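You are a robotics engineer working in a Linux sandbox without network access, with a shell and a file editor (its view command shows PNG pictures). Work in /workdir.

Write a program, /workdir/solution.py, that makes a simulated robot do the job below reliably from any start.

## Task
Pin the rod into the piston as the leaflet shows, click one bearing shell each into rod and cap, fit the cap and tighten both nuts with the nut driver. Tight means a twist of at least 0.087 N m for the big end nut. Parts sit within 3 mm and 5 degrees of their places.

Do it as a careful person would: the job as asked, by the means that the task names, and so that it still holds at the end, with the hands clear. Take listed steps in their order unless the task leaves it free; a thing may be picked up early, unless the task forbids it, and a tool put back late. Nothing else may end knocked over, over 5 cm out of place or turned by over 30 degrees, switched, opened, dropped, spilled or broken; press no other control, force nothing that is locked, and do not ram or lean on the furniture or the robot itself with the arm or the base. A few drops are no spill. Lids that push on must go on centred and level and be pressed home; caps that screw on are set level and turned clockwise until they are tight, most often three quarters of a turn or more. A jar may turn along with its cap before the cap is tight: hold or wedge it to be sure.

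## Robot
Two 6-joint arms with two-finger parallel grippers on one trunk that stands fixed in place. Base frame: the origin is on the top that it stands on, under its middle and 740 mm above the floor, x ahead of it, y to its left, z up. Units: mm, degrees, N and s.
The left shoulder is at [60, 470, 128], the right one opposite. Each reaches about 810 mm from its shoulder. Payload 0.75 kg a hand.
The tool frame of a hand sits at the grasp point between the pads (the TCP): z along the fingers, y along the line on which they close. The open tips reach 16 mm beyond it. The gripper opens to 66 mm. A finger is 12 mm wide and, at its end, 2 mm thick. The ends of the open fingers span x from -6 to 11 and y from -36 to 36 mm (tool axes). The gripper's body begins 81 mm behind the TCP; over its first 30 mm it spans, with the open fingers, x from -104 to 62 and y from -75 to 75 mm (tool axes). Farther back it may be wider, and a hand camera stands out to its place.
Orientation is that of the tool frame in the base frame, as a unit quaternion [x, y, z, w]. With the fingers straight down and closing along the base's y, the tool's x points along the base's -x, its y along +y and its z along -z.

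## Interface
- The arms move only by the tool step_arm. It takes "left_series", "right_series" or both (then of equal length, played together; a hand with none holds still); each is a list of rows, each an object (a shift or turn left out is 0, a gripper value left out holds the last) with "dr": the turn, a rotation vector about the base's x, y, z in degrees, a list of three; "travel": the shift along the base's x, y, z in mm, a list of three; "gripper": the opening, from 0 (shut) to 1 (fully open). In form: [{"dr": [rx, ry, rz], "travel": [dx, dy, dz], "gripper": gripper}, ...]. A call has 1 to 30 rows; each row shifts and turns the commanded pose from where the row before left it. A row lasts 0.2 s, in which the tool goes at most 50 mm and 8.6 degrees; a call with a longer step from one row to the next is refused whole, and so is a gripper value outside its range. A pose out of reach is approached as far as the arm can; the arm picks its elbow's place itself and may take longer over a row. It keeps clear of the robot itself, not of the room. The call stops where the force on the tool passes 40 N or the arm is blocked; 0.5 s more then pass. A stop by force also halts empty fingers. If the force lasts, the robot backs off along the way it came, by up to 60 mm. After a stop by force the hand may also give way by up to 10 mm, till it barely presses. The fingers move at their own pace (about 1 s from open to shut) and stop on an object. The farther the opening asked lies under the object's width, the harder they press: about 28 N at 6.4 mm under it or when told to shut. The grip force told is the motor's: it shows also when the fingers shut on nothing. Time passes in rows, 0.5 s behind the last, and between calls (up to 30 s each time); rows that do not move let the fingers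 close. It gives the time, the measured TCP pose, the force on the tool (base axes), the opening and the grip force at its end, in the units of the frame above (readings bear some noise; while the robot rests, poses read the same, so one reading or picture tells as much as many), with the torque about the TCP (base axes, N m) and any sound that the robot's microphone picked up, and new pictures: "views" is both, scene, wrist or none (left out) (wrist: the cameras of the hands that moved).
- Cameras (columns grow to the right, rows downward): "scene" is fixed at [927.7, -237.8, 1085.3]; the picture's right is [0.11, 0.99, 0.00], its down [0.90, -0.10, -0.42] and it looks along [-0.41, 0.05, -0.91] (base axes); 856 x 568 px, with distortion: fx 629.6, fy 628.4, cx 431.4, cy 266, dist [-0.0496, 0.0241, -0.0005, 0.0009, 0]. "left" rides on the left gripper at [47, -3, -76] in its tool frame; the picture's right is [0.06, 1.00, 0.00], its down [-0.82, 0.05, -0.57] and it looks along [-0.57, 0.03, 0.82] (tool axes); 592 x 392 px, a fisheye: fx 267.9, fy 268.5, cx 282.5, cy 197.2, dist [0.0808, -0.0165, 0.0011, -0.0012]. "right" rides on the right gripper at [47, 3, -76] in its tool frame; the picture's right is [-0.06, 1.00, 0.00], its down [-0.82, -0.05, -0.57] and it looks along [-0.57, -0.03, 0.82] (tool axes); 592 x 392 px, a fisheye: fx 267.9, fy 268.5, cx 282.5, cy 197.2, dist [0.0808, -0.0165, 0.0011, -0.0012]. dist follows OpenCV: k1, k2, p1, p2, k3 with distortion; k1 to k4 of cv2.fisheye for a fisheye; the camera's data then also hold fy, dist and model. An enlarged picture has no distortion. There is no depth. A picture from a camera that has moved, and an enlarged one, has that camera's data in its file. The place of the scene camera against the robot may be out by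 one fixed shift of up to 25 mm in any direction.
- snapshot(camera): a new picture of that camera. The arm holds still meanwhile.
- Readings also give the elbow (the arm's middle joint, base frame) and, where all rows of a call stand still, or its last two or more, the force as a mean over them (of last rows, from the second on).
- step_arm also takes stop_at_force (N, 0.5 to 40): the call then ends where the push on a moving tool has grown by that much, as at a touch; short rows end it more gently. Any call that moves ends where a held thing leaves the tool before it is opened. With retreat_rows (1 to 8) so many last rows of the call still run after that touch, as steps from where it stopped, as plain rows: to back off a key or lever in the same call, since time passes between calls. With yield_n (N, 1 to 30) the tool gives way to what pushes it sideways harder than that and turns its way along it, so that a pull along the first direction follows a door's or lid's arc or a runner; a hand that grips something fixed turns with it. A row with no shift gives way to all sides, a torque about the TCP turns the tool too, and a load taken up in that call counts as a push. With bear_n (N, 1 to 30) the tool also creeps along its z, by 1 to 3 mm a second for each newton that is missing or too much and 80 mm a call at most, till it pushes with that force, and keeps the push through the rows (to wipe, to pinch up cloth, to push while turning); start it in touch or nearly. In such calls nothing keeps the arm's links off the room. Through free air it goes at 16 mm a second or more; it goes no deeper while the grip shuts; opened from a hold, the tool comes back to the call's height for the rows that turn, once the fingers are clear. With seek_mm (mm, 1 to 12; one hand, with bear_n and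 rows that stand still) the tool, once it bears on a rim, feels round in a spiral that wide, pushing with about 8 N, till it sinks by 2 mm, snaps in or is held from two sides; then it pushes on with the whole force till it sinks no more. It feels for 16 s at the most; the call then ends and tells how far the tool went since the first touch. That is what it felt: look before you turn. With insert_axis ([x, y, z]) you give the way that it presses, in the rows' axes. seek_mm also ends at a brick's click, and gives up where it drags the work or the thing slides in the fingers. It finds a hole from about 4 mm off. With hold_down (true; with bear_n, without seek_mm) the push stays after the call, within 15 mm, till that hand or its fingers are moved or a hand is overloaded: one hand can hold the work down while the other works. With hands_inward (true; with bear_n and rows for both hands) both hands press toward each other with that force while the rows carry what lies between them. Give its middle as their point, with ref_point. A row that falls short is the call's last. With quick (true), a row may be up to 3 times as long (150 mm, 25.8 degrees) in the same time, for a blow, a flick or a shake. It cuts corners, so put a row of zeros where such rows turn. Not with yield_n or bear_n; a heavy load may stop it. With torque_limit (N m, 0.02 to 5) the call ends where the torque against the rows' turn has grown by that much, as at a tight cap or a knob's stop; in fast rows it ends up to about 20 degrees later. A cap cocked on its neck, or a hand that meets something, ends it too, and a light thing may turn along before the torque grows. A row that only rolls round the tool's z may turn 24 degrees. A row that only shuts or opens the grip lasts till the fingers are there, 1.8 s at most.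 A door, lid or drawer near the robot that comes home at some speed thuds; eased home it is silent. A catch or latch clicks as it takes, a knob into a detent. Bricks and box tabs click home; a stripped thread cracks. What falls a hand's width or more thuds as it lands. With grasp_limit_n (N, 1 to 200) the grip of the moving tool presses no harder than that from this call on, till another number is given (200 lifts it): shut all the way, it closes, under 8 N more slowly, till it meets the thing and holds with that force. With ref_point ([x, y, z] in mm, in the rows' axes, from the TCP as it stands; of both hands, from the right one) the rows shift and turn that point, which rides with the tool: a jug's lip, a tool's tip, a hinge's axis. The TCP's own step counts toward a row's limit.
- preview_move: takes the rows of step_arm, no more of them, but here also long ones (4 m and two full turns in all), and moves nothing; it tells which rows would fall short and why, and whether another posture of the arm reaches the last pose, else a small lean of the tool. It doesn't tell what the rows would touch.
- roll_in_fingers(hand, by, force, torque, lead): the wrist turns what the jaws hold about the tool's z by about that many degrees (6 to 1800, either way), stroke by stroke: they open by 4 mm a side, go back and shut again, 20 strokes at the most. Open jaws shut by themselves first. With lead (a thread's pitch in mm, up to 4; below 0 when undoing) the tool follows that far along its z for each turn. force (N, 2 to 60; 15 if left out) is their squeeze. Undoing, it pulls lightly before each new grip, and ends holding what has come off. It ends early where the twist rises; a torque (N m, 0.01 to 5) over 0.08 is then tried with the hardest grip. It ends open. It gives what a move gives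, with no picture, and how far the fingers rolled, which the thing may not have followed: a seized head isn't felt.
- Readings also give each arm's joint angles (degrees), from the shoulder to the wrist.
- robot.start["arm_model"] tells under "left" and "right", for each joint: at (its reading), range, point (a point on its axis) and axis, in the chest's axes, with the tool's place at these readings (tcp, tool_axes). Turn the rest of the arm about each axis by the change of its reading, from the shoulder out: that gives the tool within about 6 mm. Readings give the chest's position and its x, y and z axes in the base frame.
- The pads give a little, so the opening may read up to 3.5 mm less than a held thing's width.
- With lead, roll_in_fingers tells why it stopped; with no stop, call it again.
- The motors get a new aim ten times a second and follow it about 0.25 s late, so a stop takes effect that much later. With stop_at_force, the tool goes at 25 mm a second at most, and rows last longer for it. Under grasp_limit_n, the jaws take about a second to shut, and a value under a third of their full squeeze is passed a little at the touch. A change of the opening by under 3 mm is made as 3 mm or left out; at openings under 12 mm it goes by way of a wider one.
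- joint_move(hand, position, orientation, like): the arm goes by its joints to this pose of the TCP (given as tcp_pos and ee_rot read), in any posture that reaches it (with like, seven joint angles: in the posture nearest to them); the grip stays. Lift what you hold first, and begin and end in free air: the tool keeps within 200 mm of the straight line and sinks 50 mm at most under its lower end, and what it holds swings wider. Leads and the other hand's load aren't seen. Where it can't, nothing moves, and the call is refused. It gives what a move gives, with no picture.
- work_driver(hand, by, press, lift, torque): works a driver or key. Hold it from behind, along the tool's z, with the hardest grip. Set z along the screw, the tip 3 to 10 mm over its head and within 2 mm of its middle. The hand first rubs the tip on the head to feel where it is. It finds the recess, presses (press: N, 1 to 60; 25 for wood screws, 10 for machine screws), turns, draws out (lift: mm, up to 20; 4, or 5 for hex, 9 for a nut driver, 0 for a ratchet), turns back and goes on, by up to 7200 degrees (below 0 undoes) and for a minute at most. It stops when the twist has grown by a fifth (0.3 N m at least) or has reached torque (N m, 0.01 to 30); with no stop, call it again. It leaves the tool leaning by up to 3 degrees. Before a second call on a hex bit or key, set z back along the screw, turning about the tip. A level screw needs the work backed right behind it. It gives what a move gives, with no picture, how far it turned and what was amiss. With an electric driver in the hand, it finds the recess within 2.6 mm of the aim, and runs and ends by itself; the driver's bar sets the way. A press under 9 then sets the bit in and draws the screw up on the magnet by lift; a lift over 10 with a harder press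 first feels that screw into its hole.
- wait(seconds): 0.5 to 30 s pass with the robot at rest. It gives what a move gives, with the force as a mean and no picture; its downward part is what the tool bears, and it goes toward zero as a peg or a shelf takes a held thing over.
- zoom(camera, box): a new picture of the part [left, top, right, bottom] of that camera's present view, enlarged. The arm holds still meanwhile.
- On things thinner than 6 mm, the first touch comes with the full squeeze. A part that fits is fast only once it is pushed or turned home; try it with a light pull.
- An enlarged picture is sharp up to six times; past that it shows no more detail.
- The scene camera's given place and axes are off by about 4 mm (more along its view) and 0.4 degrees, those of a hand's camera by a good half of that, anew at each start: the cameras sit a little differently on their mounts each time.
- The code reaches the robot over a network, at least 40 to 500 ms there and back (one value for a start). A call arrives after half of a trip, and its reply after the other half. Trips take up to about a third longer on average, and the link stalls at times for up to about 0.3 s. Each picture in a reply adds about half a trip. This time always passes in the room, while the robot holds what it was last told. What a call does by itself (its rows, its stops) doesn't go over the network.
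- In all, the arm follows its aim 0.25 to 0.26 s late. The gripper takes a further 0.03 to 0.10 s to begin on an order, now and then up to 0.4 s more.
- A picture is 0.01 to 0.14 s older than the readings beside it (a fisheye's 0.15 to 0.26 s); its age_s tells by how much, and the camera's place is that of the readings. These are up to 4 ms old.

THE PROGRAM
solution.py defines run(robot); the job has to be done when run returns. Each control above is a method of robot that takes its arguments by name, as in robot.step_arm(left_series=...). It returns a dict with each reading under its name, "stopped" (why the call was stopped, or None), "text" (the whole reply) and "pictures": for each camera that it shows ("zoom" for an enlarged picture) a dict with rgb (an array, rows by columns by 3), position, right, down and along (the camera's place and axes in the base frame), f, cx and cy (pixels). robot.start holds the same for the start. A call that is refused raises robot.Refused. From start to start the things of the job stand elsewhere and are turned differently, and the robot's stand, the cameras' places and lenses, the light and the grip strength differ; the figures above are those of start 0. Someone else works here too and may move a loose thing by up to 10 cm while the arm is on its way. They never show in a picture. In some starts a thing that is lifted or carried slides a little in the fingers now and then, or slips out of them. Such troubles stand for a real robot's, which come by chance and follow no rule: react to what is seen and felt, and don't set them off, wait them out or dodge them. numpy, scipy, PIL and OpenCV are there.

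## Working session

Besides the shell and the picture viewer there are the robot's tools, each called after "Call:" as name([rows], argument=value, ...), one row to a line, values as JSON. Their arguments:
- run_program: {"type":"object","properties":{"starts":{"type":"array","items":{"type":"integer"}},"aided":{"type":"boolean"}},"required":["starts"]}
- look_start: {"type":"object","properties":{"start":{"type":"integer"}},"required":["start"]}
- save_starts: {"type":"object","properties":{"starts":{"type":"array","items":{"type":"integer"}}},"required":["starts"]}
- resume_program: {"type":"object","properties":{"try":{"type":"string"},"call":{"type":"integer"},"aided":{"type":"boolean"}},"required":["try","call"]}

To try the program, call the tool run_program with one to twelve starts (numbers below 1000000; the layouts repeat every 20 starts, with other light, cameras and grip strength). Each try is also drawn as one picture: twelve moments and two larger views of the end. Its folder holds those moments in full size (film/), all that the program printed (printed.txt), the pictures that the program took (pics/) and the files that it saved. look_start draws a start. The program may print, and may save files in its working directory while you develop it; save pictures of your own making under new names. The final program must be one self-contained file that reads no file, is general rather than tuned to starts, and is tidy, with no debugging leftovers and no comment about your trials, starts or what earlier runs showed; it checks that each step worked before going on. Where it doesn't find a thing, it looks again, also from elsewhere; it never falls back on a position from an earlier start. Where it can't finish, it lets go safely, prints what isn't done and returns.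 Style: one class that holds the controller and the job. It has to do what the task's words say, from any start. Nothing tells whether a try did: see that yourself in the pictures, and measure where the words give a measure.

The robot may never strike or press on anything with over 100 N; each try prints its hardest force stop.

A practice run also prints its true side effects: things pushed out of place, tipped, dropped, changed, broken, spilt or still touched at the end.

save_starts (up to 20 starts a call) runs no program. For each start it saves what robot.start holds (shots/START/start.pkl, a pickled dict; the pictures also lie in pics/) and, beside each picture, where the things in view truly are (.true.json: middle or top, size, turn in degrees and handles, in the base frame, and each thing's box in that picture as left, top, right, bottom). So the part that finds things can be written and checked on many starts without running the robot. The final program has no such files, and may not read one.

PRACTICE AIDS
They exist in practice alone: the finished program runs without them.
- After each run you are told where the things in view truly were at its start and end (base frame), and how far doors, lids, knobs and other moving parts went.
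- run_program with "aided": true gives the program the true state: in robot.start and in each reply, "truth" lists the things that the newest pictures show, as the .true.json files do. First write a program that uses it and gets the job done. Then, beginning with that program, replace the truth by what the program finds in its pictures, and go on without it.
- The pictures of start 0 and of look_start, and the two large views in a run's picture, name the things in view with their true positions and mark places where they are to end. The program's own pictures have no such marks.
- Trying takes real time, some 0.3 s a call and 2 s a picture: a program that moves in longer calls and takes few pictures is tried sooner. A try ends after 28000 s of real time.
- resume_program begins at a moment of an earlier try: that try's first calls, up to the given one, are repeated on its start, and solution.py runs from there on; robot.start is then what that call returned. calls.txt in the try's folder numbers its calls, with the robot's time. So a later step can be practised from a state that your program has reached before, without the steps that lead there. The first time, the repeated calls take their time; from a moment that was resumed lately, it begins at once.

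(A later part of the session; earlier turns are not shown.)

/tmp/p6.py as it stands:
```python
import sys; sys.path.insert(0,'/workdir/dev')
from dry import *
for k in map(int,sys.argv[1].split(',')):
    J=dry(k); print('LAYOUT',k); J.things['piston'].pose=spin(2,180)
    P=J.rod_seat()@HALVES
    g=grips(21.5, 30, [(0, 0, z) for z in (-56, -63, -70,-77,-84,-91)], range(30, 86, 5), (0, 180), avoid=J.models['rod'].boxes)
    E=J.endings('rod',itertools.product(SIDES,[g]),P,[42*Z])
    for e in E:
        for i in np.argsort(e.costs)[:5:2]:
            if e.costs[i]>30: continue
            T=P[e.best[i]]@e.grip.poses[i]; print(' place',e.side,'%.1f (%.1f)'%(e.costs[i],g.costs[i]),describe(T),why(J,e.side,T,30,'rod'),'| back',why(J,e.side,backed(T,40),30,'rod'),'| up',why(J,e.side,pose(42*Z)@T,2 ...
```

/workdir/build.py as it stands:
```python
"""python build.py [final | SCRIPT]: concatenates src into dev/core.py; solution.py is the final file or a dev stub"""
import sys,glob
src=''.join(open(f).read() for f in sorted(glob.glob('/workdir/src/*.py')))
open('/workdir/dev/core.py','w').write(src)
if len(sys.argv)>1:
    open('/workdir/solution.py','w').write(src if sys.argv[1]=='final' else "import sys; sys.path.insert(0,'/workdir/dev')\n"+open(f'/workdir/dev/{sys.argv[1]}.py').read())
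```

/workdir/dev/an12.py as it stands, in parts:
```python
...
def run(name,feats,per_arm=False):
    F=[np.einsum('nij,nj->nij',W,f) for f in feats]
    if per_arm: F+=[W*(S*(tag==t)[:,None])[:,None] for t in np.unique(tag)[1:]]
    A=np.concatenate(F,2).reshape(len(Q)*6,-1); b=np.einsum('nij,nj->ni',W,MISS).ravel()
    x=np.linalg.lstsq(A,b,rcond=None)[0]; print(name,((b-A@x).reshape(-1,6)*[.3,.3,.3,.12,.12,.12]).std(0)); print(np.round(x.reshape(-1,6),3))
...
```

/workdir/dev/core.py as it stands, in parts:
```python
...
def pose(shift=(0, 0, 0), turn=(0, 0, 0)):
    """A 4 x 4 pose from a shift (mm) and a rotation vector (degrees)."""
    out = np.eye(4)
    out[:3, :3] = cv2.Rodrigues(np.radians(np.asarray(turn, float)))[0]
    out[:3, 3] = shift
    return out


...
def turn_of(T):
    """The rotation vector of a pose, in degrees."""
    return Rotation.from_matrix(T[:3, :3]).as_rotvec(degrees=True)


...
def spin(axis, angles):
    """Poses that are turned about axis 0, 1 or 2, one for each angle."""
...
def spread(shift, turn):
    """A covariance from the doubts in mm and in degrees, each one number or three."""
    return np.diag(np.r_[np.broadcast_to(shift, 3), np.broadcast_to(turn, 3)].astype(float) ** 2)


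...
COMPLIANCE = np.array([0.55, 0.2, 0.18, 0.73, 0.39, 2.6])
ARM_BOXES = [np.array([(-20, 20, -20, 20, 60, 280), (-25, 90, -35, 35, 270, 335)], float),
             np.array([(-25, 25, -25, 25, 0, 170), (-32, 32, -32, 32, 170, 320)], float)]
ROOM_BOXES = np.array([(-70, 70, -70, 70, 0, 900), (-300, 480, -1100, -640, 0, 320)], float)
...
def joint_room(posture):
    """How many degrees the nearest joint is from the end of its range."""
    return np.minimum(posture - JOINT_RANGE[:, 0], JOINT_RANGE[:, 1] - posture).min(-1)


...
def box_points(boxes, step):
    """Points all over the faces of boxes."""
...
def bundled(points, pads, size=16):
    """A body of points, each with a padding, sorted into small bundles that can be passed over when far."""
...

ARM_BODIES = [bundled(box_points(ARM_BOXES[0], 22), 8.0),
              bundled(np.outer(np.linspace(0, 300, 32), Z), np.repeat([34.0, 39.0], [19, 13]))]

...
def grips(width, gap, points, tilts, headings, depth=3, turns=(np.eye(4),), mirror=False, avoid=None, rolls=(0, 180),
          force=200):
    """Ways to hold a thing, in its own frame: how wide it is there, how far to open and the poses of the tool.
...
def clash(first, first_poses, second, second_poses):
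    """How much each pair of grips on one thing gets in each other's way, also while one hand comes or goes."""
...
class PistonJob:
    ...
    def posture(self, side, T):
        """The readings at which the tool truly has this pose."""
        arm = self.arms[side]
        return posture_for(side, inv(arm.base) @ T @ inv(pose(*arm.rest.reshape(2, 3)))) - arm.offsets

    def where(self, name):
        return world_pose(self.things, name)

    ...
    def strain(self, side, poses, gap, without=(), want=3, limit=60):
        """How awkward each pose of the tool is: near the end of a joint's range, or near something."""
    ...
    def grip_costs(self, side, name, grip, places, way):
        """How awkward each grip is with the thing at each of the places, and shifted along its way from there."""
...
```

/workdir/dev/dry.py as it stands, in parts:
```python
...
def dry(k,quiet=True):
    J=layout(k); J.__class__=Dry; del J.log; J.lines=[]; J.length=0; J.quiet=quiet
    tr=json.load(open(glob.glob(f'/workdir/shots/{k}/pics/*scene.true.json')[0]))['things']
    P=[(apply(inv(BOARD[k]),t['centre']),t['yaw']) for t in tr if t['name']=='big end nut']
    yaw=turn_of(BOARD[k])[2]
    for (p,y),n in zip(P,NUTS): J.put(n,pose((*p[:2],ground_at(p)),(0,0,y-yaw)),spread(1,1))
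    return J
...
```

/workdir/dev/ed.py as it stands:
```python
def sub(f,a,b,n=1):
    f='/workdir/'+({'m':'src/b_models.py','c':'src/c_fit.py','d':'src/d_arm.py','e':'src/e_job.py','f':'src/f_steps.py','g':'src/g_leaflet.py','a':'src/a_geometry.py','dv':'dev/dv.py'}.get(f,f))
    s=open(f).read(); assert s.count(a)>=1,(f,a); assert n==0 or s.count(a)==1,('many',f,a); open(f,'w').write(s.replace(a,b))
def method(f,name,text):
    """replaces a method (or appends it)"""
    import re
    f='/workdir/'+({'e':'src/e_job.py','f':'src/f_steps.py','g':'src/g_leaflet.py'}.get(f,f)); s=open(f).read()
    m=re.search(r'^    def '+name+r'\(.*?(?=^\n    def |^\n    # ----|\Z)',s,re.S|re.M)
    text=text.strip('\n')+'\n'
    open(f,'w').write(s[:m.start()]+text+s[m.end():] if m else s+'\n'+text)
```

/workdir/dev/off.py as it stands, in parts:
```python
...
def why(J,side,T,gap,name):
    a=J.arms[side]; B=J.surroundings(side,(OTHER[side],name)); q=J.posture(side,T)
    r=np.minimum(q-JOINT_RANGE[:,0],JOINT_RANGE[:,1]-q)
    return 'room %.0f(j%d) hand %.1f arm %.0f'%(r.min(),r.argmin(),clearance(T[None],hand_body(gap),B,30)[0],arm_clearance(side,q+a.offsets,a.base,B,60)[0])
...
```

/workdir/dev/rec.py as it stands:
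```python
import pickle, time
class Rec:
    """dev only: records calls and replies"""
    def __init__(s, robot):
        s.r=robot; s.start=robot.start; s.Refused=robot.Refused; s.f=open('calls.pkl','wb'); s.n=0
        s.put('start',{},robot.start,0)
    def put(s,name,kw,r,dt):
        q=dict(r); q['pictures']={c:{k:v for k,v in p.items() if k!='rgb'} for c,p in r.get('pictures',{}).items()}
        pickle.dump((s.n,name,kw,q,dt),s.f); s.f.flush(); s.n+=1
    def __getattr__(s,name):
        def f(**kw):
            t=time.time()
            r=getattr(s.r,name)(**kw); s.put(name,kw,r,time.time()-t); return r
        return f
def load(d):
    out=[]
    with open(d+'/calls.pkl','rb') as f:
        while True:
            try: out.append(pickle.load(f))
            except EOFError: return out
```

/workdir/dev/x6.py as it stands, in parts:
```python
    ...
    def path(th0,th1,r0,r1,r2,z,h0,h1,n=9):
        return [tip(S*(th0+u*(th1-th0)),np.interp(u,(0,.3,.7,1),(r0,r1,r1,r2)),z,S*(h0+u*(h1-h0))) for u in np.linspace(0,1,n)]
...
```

View /workdir/pics/m.png

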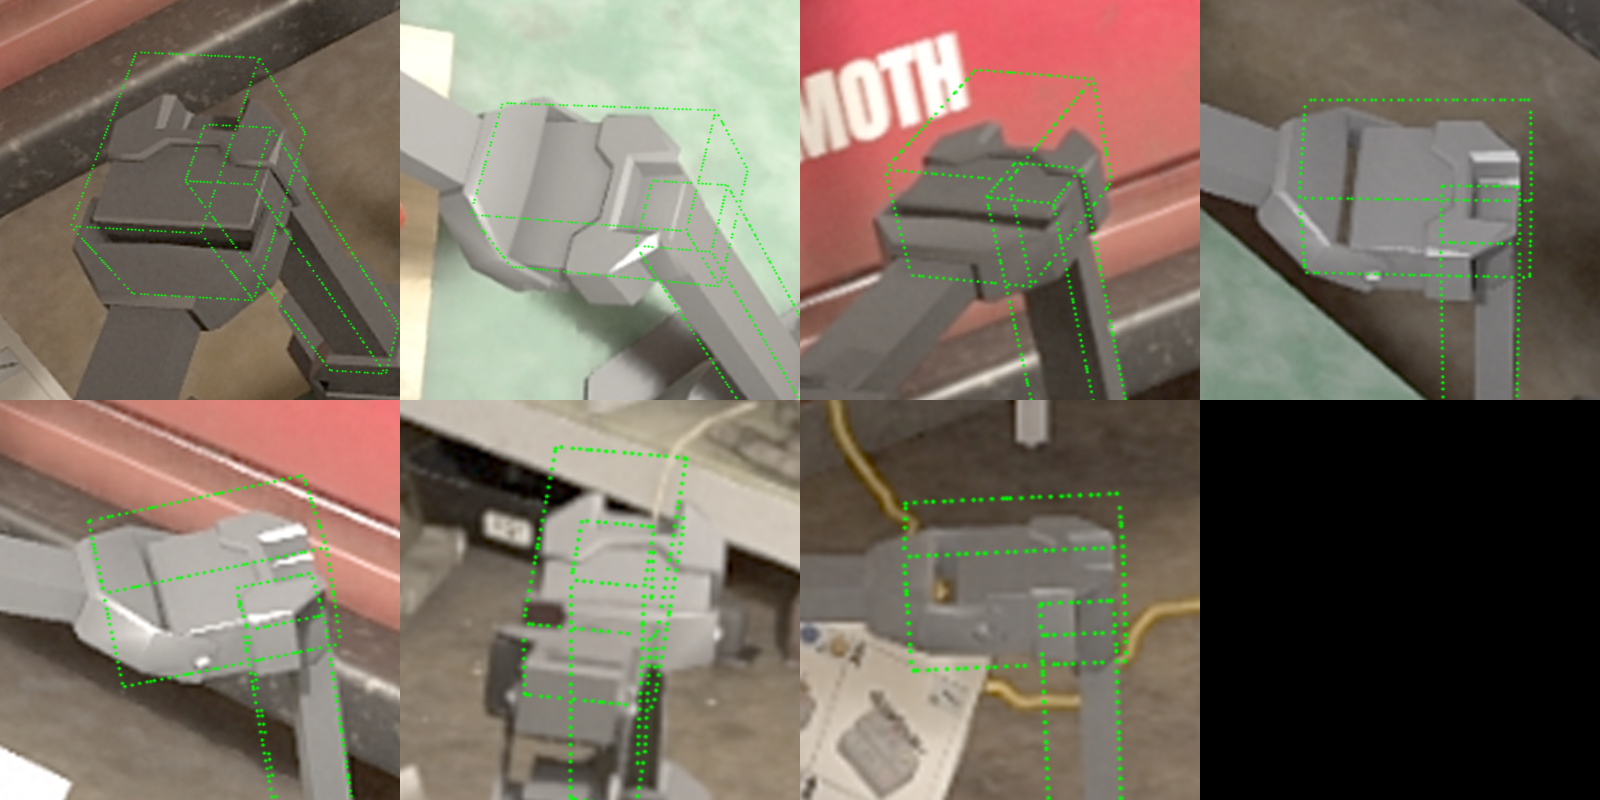

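```bash
cd /workdir/dev; python - <<'E'
from ed import *
sub('d',"""ARM_BOXES = [np.array([(-20, 20, -20, 20, 60, 280), (-25, 90, -35, 35, 270, 335)], float),
             np.array([(-25, 25, -25, 25, 0, 170), (-32, 32, -32, 32, 170, 320)], float)]""",
"""ARM_BOXES = [np.array([(-14, 20, -18, 18, 60, 282), (-16, 70, -38, 38, 282, 318)], float),
             np.array([(-15, 15, -45, 45, -14, 30), (-25, 25, -25, 25, 30, 170), (-32, 32, -32, 32, 170, 320)], float)]""")
sub('d',"""ARM_BODIES = [bundled(box_points(ARM_BOXES[0], 22), 8.0),
              bundled(np.outer(np.linspace(0, 300, 32), Z), np.repeat([34.0, 39.0], [19, 13]))]""",
"""def forearm_body():
    \"\"\"A flat fork at the elbow, and round from there on.\"\"\"
    fork, axis = box_points(ARM_BOXES[1][:1], 22), np.outer(np.linspace(30, 300, 28), Z)
    return bundled(np.r_[fork, axis], np.r_[np.full(len(fork), 5), np.interp(axis[:, 2], (100, 190), (30, 39))])


ARM_BODIES = [bundled(box_points(ARM_BOXES[0], 22), 6.0), forearm_body()]""")
E
cd ..; python build.py; cd dev; python /tmp/p6.py 1,3,7,13,10 2>&1 | cut -c1-230
```

```text
LAYOUT 1
 place left 9.3 (0.0) tilt 55 head -0 x [ 0.57 -0.    0.82] at [-13.   0. 101.] room 19(j1) hand 3.3 arm 2 | back room 25(j1) hand 17.7 arm 13 | up room 21(j1) hand 3.4 arm 11
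 place left 12.5 (0.0) tilt 60 head -0 x [0.5  0.   0.87] at [-13.   0. 107.] room 20(j1) hand 1.9 arm 1 | back room 25(j1) hand 17.9 arm 9 | up room 22(j1) hand 5.0 arm 12
 place left 13.7 (0.0) tilt 50 head -0 x [ 0.64 -0.    0.77] at [-12.   0.  95.] room 18(j1) hand 1.9 arm 2 | back room 24(j1) hand 16.4 arm 14 | up room 20(j2) hand 2.0 arm 10
 place right 3.1 (0.0) tilt 65 head -0 x [0.42 0.   0.91] at [-13.   0. 106.] room 6(j1) hand 4.9 arm 27 | back room 13(j1) hand 9.1 arm 14 | up room 2(j2) hand 5.0 arm 40
 place right 4.3 (0.0) tilt 65 head -0 x [0.42 0.   0.91] at [-13.   0.  99.] room 5(j1) hand 6.8 arm 25 | back room 12(j1) hand 5.7 arm 12 | up room 3(j2) hand 3.5 arm 38
 place right 6.0 (0.0) tilt 65 head -0 x [-0.42  0.   -0.91] at [-10.   0. 105.] room 5(j1) hand 3.3 arm 28 | back room 12(j1) hand 22.6 arm 16 | up room 1(j2) hand 3.7 arm 40
LAYOUT 3
 place left 10.0 (0.0) tilt 55 head -0 x [0.57 0.   0.82] at [-13.   0. 101.] room 19(j1) hand 3.3 arm 3 | back room 25(j1) hand 17.7 arm 7 | up room 21(j1) hand 3.4 arm 12
 place left 10.5 (0.0) tilt 50 head -0 x [ 0.64 -0.    0.77] at [-12.   0.  95.] room 18(j1) hand 1.9 arm 6 | back room 24(j1) hand 16.4 arm 11 | up room 20(j2) hand 2.0 arm 14
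 place left 17.2 (0.0) tilt 60 head -0 x [0.5  0.   0.87] at [-13.   0. 107.] room 20(j1) hand 1.9 arm -1 | back room 25(j1) hand 18.5 arm 3 | up room 22(j1) hand 5.0 arm 10
 place right 5.2 (0.0) tilt 65 head -0 x [0.42 0.   0.91] at [-13.   0. 106.] room 6(j1) hand 4.9 arm 11 | back room 13(j1) hand 20.0 arm 13 | up room 2(j2) hand 5.0 arm 14
 place right 5.5 (0.0) tilt 70 head -0 x [0.34 0.   0.94] at [-13.   0. 104.] room 6(j1) hand 3.3 arm 9 | back room 12(j1) hand 12.8 arm 9 | up room 7(j2) hand 5.9 arm 14
 place right 5.9 (0.0) tilt 70 head -0 x [0.34 0.   0.94] at [-13.   0. 111.] room 6(j1) hand 2.1 arm 10 | back room 13(j1) hand 16.2 arm 10 | up room 7(j2) hand 6.8 arm 15
LAYOUT 7
 place left 4.8 (0.0) tilt 65 head -0 x [0.42 0.   0.91] at [-13.   0. 106.] room 19(j1) hand 4.9 arm 6 | back room 25(j1) hand 12.1 arm 11 | up room 22(j1) hand 5.0 arm 18
 place left 5.4 (0.0) tilt 60 head -0 x [ 0.5  -0.    0.87] at [-13.   0. 107.] room 20(j1) hand 1.9 arm 7 | back room 25(j1) hand 18.5 arm 18 | up room 22(j1) hand 5.0 arm 20
 place left 5.8 (0.0) tilt 60 head -0 x [ 0.5  -0.    0.87] at [-13.   0. 100.] room 19(j1) hand 5.2 arm 4 | back room 25(j1) hand 17.4 arm 16 | up room 22(j1) hand 4.0 arm 19
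 place right 8.1 (0.0) tilt 65 head -0 x [0.42 0.   0.91] at [-13.   0. 106.] room 6(j1) hand 4.9 arm 12 | back room 13(j1) hand 12.1 arm 2 | up room 2(j2) hand 5.0 arm 23
 place right 10.5 (0.0) tilt 65 head -0 x [-0.42  0.   -0.91] at [-10.   0. 105.] room 5(j1) hand 3.3 arm 13 | back room 12(j1) hand 22.6 arm 3 | up room 1(j2) hand 3.7 arm 23
 place right 10.5 (0.0) tilt 65 head -0 x [0.42 0.   0.91] at [-13.   0.  99.] room 5(j1) hand 6.8 arm 10 | back room 12(j1) hand 8.6 arm -0 | up room 3(j2) hand 3.5 arm 21
LAYOUT 13
 place left 2.5 (0.0) tilt 55 head -0 x [ 0.57 -0.    0.82] at [-13.   0. 101.] room 19(j1) hand 3.3 arm 11 | back room 25(j1) hand 17.7 arm 29 | up room 21(j1) hand 3.4 arm 18
 place left 2.6 (0.0) tilt 65 head -0 x [0.42 0.   0.91] at [-13.   0. 106.] room 19(j1) hand 4.9 arm 9 | back room 25(j1) hand 20.7 arm 26 | up room 22(j1) hand 5.0 arm 22
 place left 2.7 (0.0) tilt 60 head -0 x [ 0.5  -0.    0.87] at [-13.   0. 100.] room 19(j1) hand 5.2 arm 9 | back room 25(j1) hand 20.6 arm 27 | up room 22(j1) hand 4.0 arm 20
 place right 24.7 (0.0) tilt 70 head -0 x [0.34 0.   0.94] at [-13.   0. 111.] room 6(j1) hand 2.1 arm -3 | back room 13(j1) hand 20.5 arm 2 | up room 7(j2) hand 6.8 arm -0
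 place right 25.4 (0.0) tilt 70 head -0 x [0.34 0.   0.94] at [-13.   0. 104.] room 6(j1) hand 3.3 arm -4 | back room 12(j1) hand 17.6 arm 1 | up room 7(j2) hand 5.9 arm -1
 place right 25.8 (0.0) tilt 65 head -0 x [0.42 0.   0.91] at [-13.   0. 106.] room 6(j1) hand 4.9 arm -3 | back room 13(j1) hand 20.7 arm 2 | up room 2(j2) hand 5.0 arm -2
LAYOUT 10
 place right 0.4 (0.0) tilt 60 head -0 x [0.5  0.   0.87] at [-13.   0. 100.] room 26(j1) hand 5.2 arm 19 | back room 31(j1) hand 13.8 arm 20 | up room 29(j1) hand 4.0 arm 31
 place right 0.6 (0.0) tilt 65 head -0 x [0.42 0.   0.91] at [-13.   0. 106.] room 26(j1) hand 4.9 arm 16 | back room 31(j1) hand 8.5 arm 13 | up room 29(j1) hand 5.0 arm 28
 place right 0.9 (0.0) tilt 55 head -0 x [0.57 0.   0.82] at [-13.   0. 101.] room 26(j1) hand 3.3 arm 24 | back room 31(j1) hand 17.7 arm 29 | up room 29(j1) hand 3.4 arm 35
```

```bash
cd /workdir/dev; cat > /tmp/p10.py <<'E'
import sys; sys.path.insert(0,'/workdir/dev')
from dry import *
J=dry(0); B=J.models['rod'].boxes
for pt in ((0,0,-33),(0,-5,-31),(0,-10,-29),(0,-14,-26),(0,-20,-22)):
  for tilt in (0,15,30,45,60):
    r=grips(20,28,[pt],[tilt],[90],depth=4,avoid=B)
    c=J.grip_costs('right','rod',r,[J.where('rod')],[42*Z])[0]
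    row=[]
    for z in (-63,-70,-77,-84):
        f=grips(21.5,30,[(0,0,z)],(55,60,65),[0],avoid=B,rolls=[180])
        row.append(clash(r,r.poses,f,f.poses).min(0).round())
    print(pt,tilt,'take',c.round(1),*row)
E
python /tmp/p10.py
```

```text
(0, 0, -33) 0 take [401.7  15.2] [322. 170.  47.] [224.  76.  45.] [160.  66.  17.] [134.  59.   5.]
(0, 0, -33) 15 take [0.2 0.1] [364. 172.  60.] [230. 103.  52.] [194.  88.  35.] [144.  63.   5.]
(0, 0, -33) 30 take [0.5 3.3] [87. 85. 46.] [95. 80. 45.] [121.  77.  30.] [143.  63.   5.]
(0, 0, -33) 45 take [ 14.3 111.8] [84. 52. 33.] [70. 35. 15.] [54. 17.  7.] [28. 39.  5.]
(0, 0, -33) 60 take [139.8 139.1] [140.  89.  58.] [91. 62. 43.] [67. 45. 13.] [52. 22.  2.]
(0, -5, -31) 0 take [86.7  3.2] [280. 143.  67.] [217.  64.  45.] [127.  65.   8.] [104.  54.   3.]
(0, -5, -31) 15 take [0.2 0. ] [294. 157.  58.] [218.  82.  45.] [142.  66.  14.] [129.  58.   5.]
(0, -5, -31) 30 take [ 0.5 12.3] [94. 56. 61.] [75. 79. 44.] [90. 65.  7.] [108.  57.   4.]
(0, -5, -31) 45 take [ 26.2 121.2] [81. 38. 15.] [58. 20.  7.] [27. 11.  1.] [14. 18.  2.]
(0, -5, -31) 60 take [148.8 148.1] [108.  72.  43.] [83. 46. 19.] [52. 18.  3.] [21.  4.  0.]
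(0, -10, -29) 0 take [8.2 2.2] [238. 113.  55.] [206.  84.  37.] [140.  63.   5.] [80. 35.  1.]
(0, -10, -29) 15 take [0.2 0. ] [222. 108.  55.] [199.  85.  38.] [138.  63.   5.] [85. 40.  2.]
(0, -10, -29) 30 take [ 2.4 21.1] [58. 29. 28.] [58. 42. 15.] [42. 48.  5.] [56. 25.  1.]
(0, -10, -29) 45 take [ 47.  135.6] [56. 29. 14.] [27. 12.  3.] [22.  4.  0.] [8. 1. 0.]
(0, -10, -29) 60 take [155.  154.3] [92. 63. 33.] [63. 23.  6.] [25.  5.  0.] [9. 0. 0.]
(0, -14, -26) 0 take [3.7 1.8] [224.  76.  45.] [160.  66.  17.] [134.  59.   5.] [67. 15.  0.]
(0, -14, -26) 15 take [0.2 2.5] [142.  64.  45.] [134.  66.  12.] [122.  58.   4.] [67. 13.  0.]
(0, -14, -26) 30 take [ 8.1 20.1] [36. 16. 11.] [26. 12.  2.] [20. 27.  2.] [27. 10.  0.]
(0, -14, -26) 45 take [ 28.5 101.1] [51. 22.  5.] [23.  5.  1.] [9. 2. 0.] [8. 0. 0.]
(0, -14, -26) 60 take [131.3 159.1] [62. 23. 12.] [48. 16.  1.] [20.  2.  0.] [9. 0. 0.]
(0, -20, -22) 0 take [6.9 8.4] [206.  84.  37.] [140.  63.   5.] [80. 35.  1.] [83. 10.  0.]
(0, -20, -22) 15 take [11.4 18.9] [82. 64. 19.] [97. 60.  5.] [67. 21.  0.] [68. 10.  0.]
(0, -20, -22) 30 take [12.1 18.6] [23.  4.  0.] [8. 1. 0.] [6. 0. 0.] [9. 5. 0.]
(0, -20, -22) 45 take [35.9 51.8] [24. 11.  0.] [19.  1.  0.] [8. 0. 0.] [5. 0. 0.]
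(0, -20, -22) 60 take [ 80.4 136.2] [49. 22.  5.] [23.  5.  0.] [9. 0. 0.] [4. 0. 0.]
```

```bash
cd /workdir/dev; cat > /tmp/p11.py <<'E'
import sys; sys.path.insert(0,'/workdir/dev')
from dry import *
def late(J):
    J.things['piston'].pose=spin(2,180); J.things['rod'].pose=pose(166*Z); J.put('pin',pose(46*Z),spread(1,1),'piston')
    J.put('shell 2',np.eye(4),spread(1,1),'rod'); J.put('shell 1',np.eye(4),spread(1,1),'cap'); J.put('cap',spin(0,180),spread(1,1),'rod')
dice=np.random.default_rng(0); N=60000
for k in map(int,sys.argv[1].split(',')):
  J=dry(k); late(J)
  for n in NUTS:
    p=J.where(n)[:3,3]; print('LAYOUT',k,n,p.round(),turn_of(J.where(n))[2].round())
    for kind,smax in (('flat',0),('side15',15),('side25',25),('one',80)):
        head,tilt,st,roll=dice.uniform(0,360,N),dice.uniform(0,65,N),dice.uniform(-smax,smax,N),dice.choice([0,180],N)
        R=spin(2,head)@spin(1,180-tilt)@spin(0,st)@spin(2,roll)
        gap=15 if kind!='one' else 0
        for gap in ([15] if kind!='one' else [0,66]):
            T=R.copy()
            low=-np.sign(R[:,2,0])[:,None]*4.9*X+PAD
            if kind=='one':
                low=low-np.sign(R[:,2,1])[:,None]*gap/2*Y; T[:,:3,3]=p+7*Z-np.einsum('nij,nj->ni',R[:,:3,:3],low); off=0*head
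            else:
                off=dice.uniform(0,1,N); low=PAD+(low-PAD)*off[:,None]
                T[:,:3,3]=p+5*Z-np.einsum('nij,nj->ni',R[:,:3,:3],low)
            best=None
            for side in SIDES:
                ok=np.nonzero(joint_room(J.posture(side,T))>1)[0]
                if not len(ok): continue
                c=J.strain(side,T[ok],gap,[n]); i=ok[c.argmin()]
                if best is None or c.min()<best[0]: best=(c.min(),side,i)
            if best: c,side,i=best; print('  ',kind,gap,side,'%.1f'%c,'head %.0f tilt %.0f side %.0f roll %d off %.1f'%(head[i],tilt[i],st[i],roll[i],off[i]),why(J,side,T[i],gap,n))
E
python /tmp/p11.py 7,11,15,16
```

```text
bash: 10651 Killed                     python /tmp/p11.py 7,11,15,16
```

```bash
cd /workdir/dev; sed -i 's/c=J.strain(side,T\[ok\],gap,\[n\])/ok=ok[:9000]; c=np.concatenate([J.strain(side,T[o],gap,[n]) for o in np.array_split(ok,len(ok)\/\/1000+1)])/' /tmp/p11.py; time python /tmp/p11.py 7,11,15,16
```

```text
LAYOUT 7 nut 1 [ -32. -123.   15.] 108.0
   flat 15 right 86.0 head 20 tilt 4 side 0 roll 180 off 0.6 room 4(j2) hand -4.3 arm 29
   side15 15 right 94.8 head 21 tilt 4 side 0 roll 180 off 0.6 room 2(j2) hand -4.7 arm 28
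   side25 15 right 72.9 head 178 tilt 15 side 25 roll 180 off 0.0 room 3(j2) hand -3.7 arm 51
   one 0 right 1.2 head 34 tilt 12 side -47 roll 180 off 0.0 room 6(j1) hand 2.6 arm 29
   one 66 right 2.4 head 1 tilt 51 side 35 roll 0 off 0.0 room 8(j1) hand 2.1 arm 22
LAYOUT 7 nut 2 [-136.   81.   15.] 164.0
   flat 15 left 0.0 head 268 tilt 17 side 0 roll 180 off 0.3 room 35(j1) hand 4.0 arm 56
   side15 15 left 0.0 head 295 tilt 28 side 15 roll 180 off 1.0 room 35(j4) hand 3.1 arm 60
   side25 15 left 0.0 head 248 tilt 14 side -10 roll 180 off 0.7 room 36(j4) hand 3.1 arm 60
   one 0 left 0.0 head 290 tilt 21 side 15 roll 180 off 0.0 room 33(j1) hand 6.8 arm 49
   one 66 left 0.0 head 290 tilt 21 side 15 roll 180 off 0.0 room 37(j1) hand 6.8 arm 50
LAYOUT 11 nut 1 [ 26. 198.  15.] 174.0
   flat 15 left 0.0 head 358 tilt 34 side 0 roll 180 off 0.5 room 29(j4) hand 3.7 arm 60
   side15 15 left 0.0 head 353 tilt 37 side -5 roll 180 off 0.9 room 29(j1) hand 4.0 arm 60
   side25 15 left 0.0 head 8 tilt 28 side 8 roll 180 off 0.6 room 29(j1) hand 3.1 arm 60
   one 0 left 0.0 head 40 tilt 22 side 22 roll 180 off 0.0 room 29(j1) hand 6.4 arm 60
   one 66 left 0.0 head 271 tilt 1 side -55 roll 0 off 0.0 room 28(j4) hand 3.5 arm 60
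LAYOUT 11 nut 2 [139. 222.   0.] 46.0
   flat 15 left 11.1 head 359 tilt 27 side 0 roll 0 off 1.0 room 3(j2) hand 0.6 arm 55
   side15 15 left 6.1 head 357 tilt 20 side 11 roll 0 off 0.9 room 3(j2) hand 1.4 arm 57
   side25 15 left 4.0 head 354 tilt 18 side 22 roll 0 off 1.0 room 2(j2) hand 2.1 arm 58
   one 0 left 0.7 head 352 tilt 23 side 24 roll 0 off 0.0 room 10(j1) hand 2.8 arm 54
   one 66 left 0.6 head 344 tilt 27 side 24 roll 0 off 0.0 room 11(j1) hand 3.1 arm 53
LAYOUT 15 nut 1 [-120.   21.   15.] -99.0
   flat 15 left 0.0 head 270 tilt 31 side 0 roll 180 off 0.4 room 30(j1) hand 3.6 arm 60
   side15 15 left 0.0 head 275 tilt 31 side 3 roll 180 off 0.7 room 30(j1) hand 3.9 arm 60
   side25 15 left 0.0 head 256 tilt 19 side -14 roll 180 off 0.9 room 30(j1) hand 3.0 arm 60
   one 0 left 0.0 head 17 tilt 11 side 20 roll 180 off 0.0 room 31(j1) hand 6.7 arm 60
   one 66 left 0.0 head 320 tilt 32 side 42 roll 180 off 0.0 room 32(j1) hand 6.5 arm 60
LAYOUT 15 nut 2 [94.  2. 15.] -78.0
   flat 15 right 159.8 head 83 tilt 59 side 0 roll 0 off 0.2 room 1(j1) hand -7.0 arm 13
   side15 15 right 90.7 head 97 tilt 57 side 13 roll 0 off 0.6 room 2(j1) hand -4.5 arm 13
   side25 15 right 38.3 head 107 tilt 52 side 20 roll 0 off 0.2 room 2(j1) hand -1.7 arm 14
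   one 0 right 11.0 head 128 tilt 31 side 33 roll 180 off 0.0 room 3(j1) hand 0.6 arm 26
   one 66 right 4.1 head 73 tilt 55 side 0 roll 0 off 0.0 room 1(j1) hand 2.8 arm 18
LAYOUT 16 nut 1 [  44. -127.   15.] 106.0
   flat 15 left 12.7 head 232 tilt 53 side 0 roll 0 off 0.1 room 11(j1) hand 0.3 arm 60
   side15 15 left 12.6 head 244 tilt 52 side 13 roll 0 off 0.4 room 9(j1) hand 0.3 arm 60
   side25 15 left 7.6 head 256 tilt 51 side 24 roll 0 off 0.8 room 9(j1) hand 1.0 arm 60
   one 0 left 0.4 head 195 tilt 38 side -28 roll 180 off 0.0 room 12(j1) hand 2.9 arm 60
   one 66 right 0.1 head 53 tilt 15 side 25 roll 0 off 0.0 room 26(j1) hand 5.0 arm 30
LAYOUT 16 nut 2 [ 137. -105.    0.] -147.0
   flat 15 left 20.8 head 217 tilt 55 side 0 roll 0 off 0.0 room 2(j1) hand -0.3 arm 60
   side15 15 left 24.5 head 221 tilt 53 side -2 roll 0 off 0.0 room 7(j1) hand -0.8 arm 60
   side25 15 left 3.6 head 353 tilt 6 side 23 roll 0 off 0.7 room 8(j1) hand 1.6 arm 60
   one 0 left 0.2 head 338 tilt 5 side 41 roll 180 off 0.0 room 18(j4) hand 4.0 arm 60
   one 66 left 0.2 head 274 tilt 37 side 20 roll 180 off 0.0 room 18(j1) hand 4.3 arm 60
real	2m11.487s
user	1m56.231s
sys	0m15.255s
```

```bash
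cd /workdir; grep -v "^\[[0-9]* t[0-9]*\]       " runs/056_start25/log.txt | sed -n 14,40p | cut -c1-200; echo; grep -v "^\[[0-9]* t[0-9]*\]       " runs/056_start20/log.txt | sed -n '/STEP 12/,$p' | head -14 | cut -c1-200; python - <<'E'
import sys; sys.path.insert(0,'/workdir/dev')
from rec import load
for d in ('056_start25','056_start20'):
    for n,name,kw,r,dt in load('/workdir/runs/'+d):
        if r.get('stopped'): print(d,n,name,len(kw.get('left_series',kw.get('right_series',[]))),r['text'][:700].replace('\n',' | '))
E
```

```text
[14 t25] look right ok shell 2:0.93/42 board:0.86/618 pin:0.53/18 piston:0.75/72 shell 1:0.92/33 rod:0.81/144 0.3s
[15 t27] travel right tilt 16 head 68 x [-0.78 -0.58 -0.24] at [ -92. -153.  255.] 0.0s
[16 t27] look right ok shell 2:0.96/44 board:0.83/623 pin:0.45/15 piston:0.76/72 cap:0.50/6 shell 1:0.96/45 rod:0.90/181 0.1s
[17 t29] travel right tilt 18 head 1 x [-0.82 -0.5  -0.28] at [-121.  -87.  227.] 0.0s
[18 t29] look right ok shell 2:0.79/34 board:0.87/720 pin:0.92/12 piston:0.75/124 cap:0.71/20 shell 1:0.95/21 rod:0.86/215 0.2s
[19 t31] travel right tilt 36 head 10 x [-0.8  -0.13 -0.58] at [-151.  -83.  172.] 0.0s
[20 t31] look right ok shell 2:0.86/43 board:0.86/698 piston:0.79/147 driver:1.00/20 cap:0.80/70 rod:0.93/162 0.1s
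[21 t35] travel right tilt 11 head 26 x [-0.9  -0.39 -0.19] at [-203. -334.  337.] 0.0s
[21 t35] checkpoint s1
[21 t35] === STEP 1 turning the piston's open side to the robot
[21 t35] choose piston lsl 12.5 4.2 4.2 tilt 50 head -29 x [ 0.56 -0.31  0.77] at [-27. -22.  69.] 0.1s
[23 t43] travel left tilt 50 head -29 x [ 0.56 -0.31  0.77] at [-53.  -7.  93.] 0.3s
[24 t43] look left ok board:0.80/115 piston:0.81/418 0.2s
[26 t44] look left ok board:0.88/142 piston:0.84/383 0.3s
[27 t46] settle left 0.56 in 1
[29 t47] settle left 0.59 in 1
[30 t48] fingers left 0 -> 4.1 force 33.6
[39 t55] look left ok board:0.41/130 piston:0.81/297 0.2s
[40 t62] travel left tilt 49 head 61 x [0.35 0.55 0.76] at [-63. 252.  93.] 0.3s
[41 t62] look left FAIL board:0.80/8 piston:0.17/62 0.2s
[43 t62] look scene ok board:0.92/1187 0.1s
[43 t62] follow_board [ 0.09  0.47 -0.    0.    0.   -0.02]
[44 t62] rediscover piston True [ 0.76  0.85 -2.24  0.5  -0.99  1.83] 1.2s
[44 t62] look left ok board:0.00/0 piston:0.81/278 0.1s
[45 t66] advance piston to [-85.59 276.5    7.  ] short -0.7 off [ 0.81 -0.26 -0.73 -0.08  0.06  0.27]
[46 t66] advance piston to [-85.59 276.5   -1.  ] short 1.2 off [ 0.25 -0.06  1.25 -0.28 -0.06  0.33]
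[48 t68] fingers left 13 -> 12.8 force 0.0

[776 t1197] === STEP 12 putting the driver back
[776 t1197] choose driver ldl 3.3 30.5 30.5 tilt 55 head -48 x [-0.38  0.44 -0.82] at [ -2. -30. 249.] 0.8s
[777 t1201] travel left tilt 54 head -48 x [-0.38  0.44 -0.81] at [-25.  -7. 270.] 0.1s
[778 t1201] look left ok board:0.91/167 driver:0.80/171 0.1s
[780 t1203] look left ok board:0.91/152 driver:0.82/172 0.0s
[785 t1208] settle left 0.49 in 5
[786 t1210] fingers left 0 -> 27.3 force 14.5
[789 t1212] look left ok board:0.94/157 driver:0.85/148 0.1s
[790 t1215] SOUND heard: thud, thud 'thud, thud'
[790 t1215] STOP stopped in row 8 (left hand): the held thing left the tool; the commanded pose is now the measured one
[790 t1215] TROUBLE Unfinished('the driver slipped out of the fingers') miss_thing:1055 < take_in:1050 < take_in:18 < play:1365 < follow:1403
[793 t1219] fingers left 44 -> 44.2 force 0.1
[796 t1225] travel left tilt 10 head -43 x [-0.85  0.51 -0.17] at [-251.  324.  336.] 0.0s
[798 t1225] look scene ok board:0.95/1296 0.0s
056_start25 63 step_arm 27 t: 88.6 | left_tcp_pos: [414.3, 268.1, 107.4] | left_ee_rot: [-0.244, 0.919, -0.246, -0.187] | left_ft_force: [0.6, -0.2, 0.3] | left_moment: [0.07, -0.18, 0.02] | left_finger_gap: 0.0 | left_gripper_force: 25.6 | left_joint angles: [13.1, 16.0, 0.0, 99.9, 37.1, 74.5, 29.3] | left_elbow: [195.9, 438.1, 400.0] | right_tcp_pos: [302.9, -356.4, 339.8] | right_ee_rot: [-0.215, 0.972, 0.022, 0.091] | right_ft_force: [-0.1, 0.8, 0.5] | right_moment: [-0.02, 0.02, -0.03] | right_finger_gap: 66.0 | right_gripper_force: 0.1 | right_joint angles: [24.9, -20.5, 0.0, 89.8, 0.2, 100.1, 0.0] | right_elbow: [15.0, -490.9, 430.1] | left joints allow a turn about the tool's z of: [200.0, -140.0] | chest position: [-0.2, -0.1, 128.2] |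 chest axes
056_start20 636 step_arm 4 t: 933.9 | left_tcp_pos: [546.1, 57.2, 255.2] | left_ee_rot: [0.205, 0.832, -0.154, 0.492] | left_ft_force: [1.5, -0.9, 0.1] | left_moment: [-0.2, -0.04, -0.08] | left_finger_gap: 28.4 | left_gripper_force: 5.0 | left_joint angles: [43.8, 21.7, 0.0, 75.2, -28.2, 24.2, 35.6] | left_elbow: [179.9, 355.0, 385.1] | right_tcp_pos: [301.3, -357.3, 336.6] | right_ee_rot: [-0.217, 0.972, 0.018, 0.085] | right_ft_force: [1.3, 1.3, 0.5] | right_moment: [0.01, -0.01, -0.04] | right_finger_gap: 29.7 | right_gripper_force: 0.0 | right_joint angles: [25.1, -20.6, 0.0, 90.4, -0.1, 100.2, -0.1] | right_elbow: [15.1, -490.8, 430.0] | left joints allow a turn about the tool's z of: [210.0, -140.0] | chest position: [0.1, -0.0, 128.0] | chest axes
056_start20 790 step_arm 18 t: 1215.4 | left_tcp_pos: [590.0, 102.8, 249.7] | left_ee_rot: [0.419, 0.798, -0.167, 0.399] | left_ft_force: [-0.1, -0.4, 0.9] | left_moment: [0.15, 0.1, -0.03] | left_finger_gap: 6.6 | left_gripper_force: 0.0 | left_joint angles: [29.9, 28.8, 0.0, 58.7, 22.5, 45.4, -34.5] | left_elbow: [231.2, 372.1, 362.0] | right_tcp_pos: [301.3, -357.3, 336.6] | right_ee_rot: [-0.217, 0.972, 0.018, 0.085] | right_ft_force: [0.3, 0.0, 0.1] | right_moment: [0.0, -0.01, -0.02] | right_finger_gap: 29.7 | right_gripper_force: 0.0 | right_joint angles: [25.1, -20.6, 0.0, 90.4, -0.1, 100.2, -0.1] | right_elbow: [15.1, -490.8, 430.0] | left joints allow a turn about the tool's z of: [140.0, -210.0] | chest position: [0.1, -0.0, 128.0] | chest axes:
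```

```bash
cd /workdir; for r in 056_start20 056_start25; do echo $r; grep -n -A4 "FAIL" runs/$r/log.txt | grep -v "^--" | cut -d: -f2- | cut -c1-170 | sed 's/^[0-9]*-//' | head -48; done
```

```text
056_start20
[63 t104] look left FAIL piston:0.24/89 board:0.76/241 0.5s
0.92/1151 0.1s
[65 t104] follow_board [ 0.09  0.58  0.   -0.    0.   -0.01]
[66 t104] rediscover piston True [-2.92  1.6  -1.37  0.88  1.65  0.92] 1.7s
0.76/274 board:0.30/94 0.1s
[189 t268] look left FAIL piston:0.58/120 board:0.90/178 pin:0.93/153 0.2s
0.94/1175 0.0s
[191 t268] follow_board [-0.05 -0.5  -0.    0.    0.    0.01]
0.61/126 board:0.92/182 pin:0.93/153 0.5s
[191 t268]       piston [ 0.31 -0.07  0.74  0.02  0.22 -0.  ]
[213 t291] look left FAIL piston:0.33/153 board:0.76/201 pin:0.98/92 0.6s
[213 t291]       pin [ 0.63 -0.06 -0.1  -0.    0.04 -0.03]
[213 t291]       left [ 0.06 -0.78  0.05 -0.17 -0.   -0.04]
0.93/1165 0.0s
[215 t291] follow_board [-0.04 -0.16  0.    0.    0.    0.01]
[365 t515] look right FAIL cap:0.45/167 0.6s
0.94/1262 0.1s
[367 t515] follow_board [-0.11 -0.31  0.   -0.   -0.    0.06]
[368 t515] rediscover cap True [-0.35  0.64  1.29 -2.76 -0.01 -0.71] 1.0s
0.80/288 0.2s
[421 t588] look left FAIL rod:0.83/171 board:0.92/104 nut 1:0.36/46 cap:0.88/346 0.8s
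0.94/1202 0.1s
[423 t588] follow_board [-0.06 -0.39  0.   -0.   -0.    0.  ]
[424 t588] rediscover nut 1 True [-0.25  0.1  -1.44 -0.18 -0.73 -0.04] 0.9s
0.82/168 board:0.74/79 nut 1:0.95/126 cap:0.88/344 0.1s
[468 t644] look left FAIL nut 2:0.58/92 0.1s
0.95/1197 0.1s
[470 t644] follow_board [-0.02 -0.56  0.   -0.   -0.    0.02]
[471 t644] rediscover nut 2 True [ 0.08 -0.08 -0.4   0.24  0.03 -0.12] 0.5s
[471 t644] look left FAIL nut 2:0.59/93 0.4s
[472 t648] advance nut 2 to [-108.6   266.45   22.  ] short -0.4 off [ 0.42 -0.2  -0.37 -0.14 -0.13  0.22]
[473 t649] advance nut 2 to [-108.6   266.45   14.  ] short 1.0 off [0.08 0.52 0.97 0.15 0.13 0.11]
[475 t651] fingers left 18 -> 18.3 force 0.0
[477 t656] travel left tilt 46 head 48 x [-0.47 -0.51 -0.72] at [-134.  239.   60.] 0.1s
[800 t1225] look scene FAIL board:0.88/131 driver:0.20/46 0.5s
[800 t1225]       driver [-0.93 -0.64 -0.36  0.28 -0.55  0.01]
0.95/1295 0.1s
[802 t1225] follow_board [ 0. -0.  0. -0.  0.  0.]
[802 t1225] look scene FAIL board:0.88/131 driver:0.16/36 0.7s
[802 t1225]       driver [-0.12 -0.07 -1.91 -0.16  1.01 -0.04]
1804 < fetch:1780 < fetch_driver:2119 < stow_driver:2195 < logged:68
0.95/1298 0.1s
[806 t1231] follow_board [ 0. -0.  0. -0.  0. -0.]
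[808 t1231] look scene FAIL board:0.88/131 driver:0.21/48 0.7s
[808 t1231]       driver [ 3.99  2.25 -0.3   0.26  0.   -0.15]
0.95/1295 0.1s
[810 t1231] follow_board [-0. -0. -0. -0.  0.  0.]
[810 t1231] look scene FAIL board:0.88/131 driver:0.23/53 0.8s
056_start25
[41 t62] look left FAIL board:0.80/8 piston:0.17/62 0.2s
0.92/1187 0.1s
[43 t62] follow_board [ 0.09  0.47 -0.    0.    0.   -0.02]
[44 t62] rediscover piston True [ 0.76  0.85 -2.24  0.5  -0.99  1.83] 1.2s
0.00/0 piston:0.81/278 0.1s
[73 t96] look scene FAIL board:0.73/81 piston:0.08/58 0.7s
0.93/1223 0.1s
[75 t96] follow_board [-0.02  0.   -0.    0.    0.   -0.  ]
[75 t96] look scene FAIL board:0.76/88 piston:0.07/52 1.1s
[75 t96]       piston [-0.05 -0.81 -1.43  0.25 -1.68  0.2 ]
1804 < fetch:1780 < turn_piston:1868 < logged:68
0.92/1220 0.1s
[79 t102] follow_board [-0. -0. -0.  0.  0. -0.]
[81 t102] look scene FAIL board:0.74/82 piston:0.08/60 1.1s
[81 t102]       piston [ 0.31  0.53  0.09  0.27 -0.81 -0.56]
0.93/1225 0.1s
[83 t102] follow_board [ 0.  0. -0.  0.  0.  0.]
[83 t102] look scene FAIL board:0.74/86 piston:0.08/57 1.1s
[83 t102]       piston [-0.92 -1.83 -1.28 -0.25  0.32  0.57]
1804 < fetch:1780 < turn_piston:1868 < logged:68
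0.92/1217 0.1s
[87 t107] follow_board [-0. -0. -0.  0.  0.  0.]
[89 t107] look scene FAIL board:0.76/88 piston:0.08/60 1.1s
[89 t107]       piston [-0.87 -1.87 -1.25 -0.26  0.3   0.56]
0.92/1223 0.0s
[91 t107] follow_board [-0.  0. -0.  0.  0. -0.]
[91 t107] look scene FAIL board:0.75/88 piston:0.07/53 1.0s
[91 t107]       piston [ 0.44 -0.7  -1.45  1.38 -1.87  2.5 ]
1804 < fetch:1780 < turn_piston:1868 < logged:68
[91 t107] === STEP 2 setting the rod into the piston
[91 t107] === STEP 3 putting the pin in
```

```bash
cd /workdir; python - <<'E'
import pickle
s=pickle.load(open('shots/0/start.pkl','rb'))
m=s['arm_model']
for side in ('left','right'):
    j=m[side]
    print(side,[ (a.get('range')) for a in (j['joints'] if isinstance(j,dict) and 'joints' in j else j) if isinstance(a,dict)] if not isinstance(j,dict) or 'joints' in j else j)
E
grep -h "advance\|push\|fingers" runs/056_start20/log.txt | grep -i "shell" | head; grep "choose" runs/056_start20/log.txt | cut -c1-150
```

```text
left {'at': [50.02, 5.11, 0.0, 81.79, 0.15, 93.95, 49.77], 'range': [[-175.0, 175.0], [-104.0, 70.0], [0.0, 0.0], [2.0, 178.0], [-175.0, 175.0], [-105.0, 126.0], [-175.0, 175.0]], 'point': [[60.0, 470.0, -48.0], [60.0, 470.0, 0.0], [60.0, 470.0, 0.0], [115.3, 404.1, 293.5], [243.6, 251.0, 304.3], [307.8, 174.5, 309.7], [306.6, 175.5, 205.0]], 'axis': [[0.0, 0.0, -1.0], [0.7663, 0.6425, 0.0], [0.0, 0.0, 0.0], [0.7663, 0.6425, 0.0], [-0.6416, 0.7652, -0.054], [0.7664, 0.6424, -0.0026], [0.0115, -0.0097, 0.9999]], 'slides': [False, False, False, False, False, False, False], 'tcp': [305.5, 176.4, 110.0], 'tool_axes': [[-0.9999, 0.0037, 0.0107], [0.0038, 0.9999, 0.0096], [-0.0107, 0.0097, -0.9999]]}
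right {'at': [-40.4, 2.82, 0.0, 77.82, -0.11, 101.05, -40.23], 'range': [[-175.0, 175.0], [-104.0, 70.0], [0.0, 0.0], [2.0, 178.0], [-175.0, 175.0], [-105.0, 126.0], [-175.0, 175.0]], 'point': [[60.0, -470.0, -48.0], [60.0, -470.0, 0.0], [60.0, -470.0, 0.0], [116.5, -518.1, 296.7], [266.8, -646.0, 329.3], [342.0, -709.9, 345.5], [339.5, -708.1, 240.8]], 'axis': [[0.0, 0.0, 1.0], [0.6481, 0.7616, 0.0], [0.0, 0.0, 0.0], [0.6481, 0.7616, 0.0], [0.7514, -0.6395, 0.1626], [0.6483, 0.7614, -0.0019], [-0.0236, 0.0177, -0.9996]], 'slides': [False, False, False, False, False, False, False], 'tcp': [337.3, -706.4, 145.9], 'tool_axes': [[-0.9997, 0.0039, 0.0229], [0.0043, 0.9998, 0.0176], [-0.0228, 0.0177, -0.9996]]}
[269 t359] advance shell 2 to [  1.06  -1.44 171.28] short -1.2 off [-0.16  0.15 -1.16  0.04  0.18  0.22]
[334 t466] advance shell 1 to [-70.04 159.82  53.94] short 0.4 off [ 0.09 -0.26  0.39  0.04 -0.01 -0.12]
[21 t38] choose piston lsl 13.6 4.2 4.2 tilt 50 head -29 x [ 0.56 -0.31  0.77] at [-27. -22.  69.] 0.1s
[89 t128] choose rod rpl 31.9 20 21.5 tilt 40 head 90 x [-0.   -0.77 -0.64] at [ -70. -165.  130.] 0.4s
[151 t206] choose pin rpl 5.8 18 18 tilt 29 head 58 x [-0.97  0.11 -0.23] at [  60. -155.   46.] 4.0s
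[236 t313] choose shell 2 rdr 4.4 20.4 20.4 tilt 70 head 90 x [-0.   -0.34 -0.94] at [ -40. -302.   54.] 1.0s
[287 t384] choose shell 1 rpl 5.4 20.4 20.4 tilt 35 head 90 x [-0.    0.82  0.57] at [  60. -301.   55.] 1.2s
[350 t487] choose cap lpr 5.3 20 20 tilt 0 head 31 x [-0.  1.  0.] at [-70. 185.  49.] 0.5s
[407 t569] choose nut 1 ldl 3.2 10 10 tilt 44 head 36 x [-0.58 -0.42 -0.7 ] at [-104.  230.   34.] 0.1s
[449 t620] choose nut 2 lsl 9.6 10 10 tilt 0 head -84 x [-0.89 -0.45  0.  ] at [-157.   79.   36.] 0.1s
[527 t701] choose driver ldl 3.0 30.5 30.5 tilt 55 head -60 x [-0.29  0.5  -0.82] at [ 18. 283.  74.] 0.7s
[642 t942] choose driver ldl 3.5 30.5 30.5 tilt 56 head -50 x [-0.37  0.42 -0.83] at [ -2.  36. 248.] 0.7s
[776 t1197] choose driver ldl 3.3 30.5 30.5 tilt 55 head -48 x [-0.38  0.44 -0.82] at [ -2. -30. 249.] 0.8s
```

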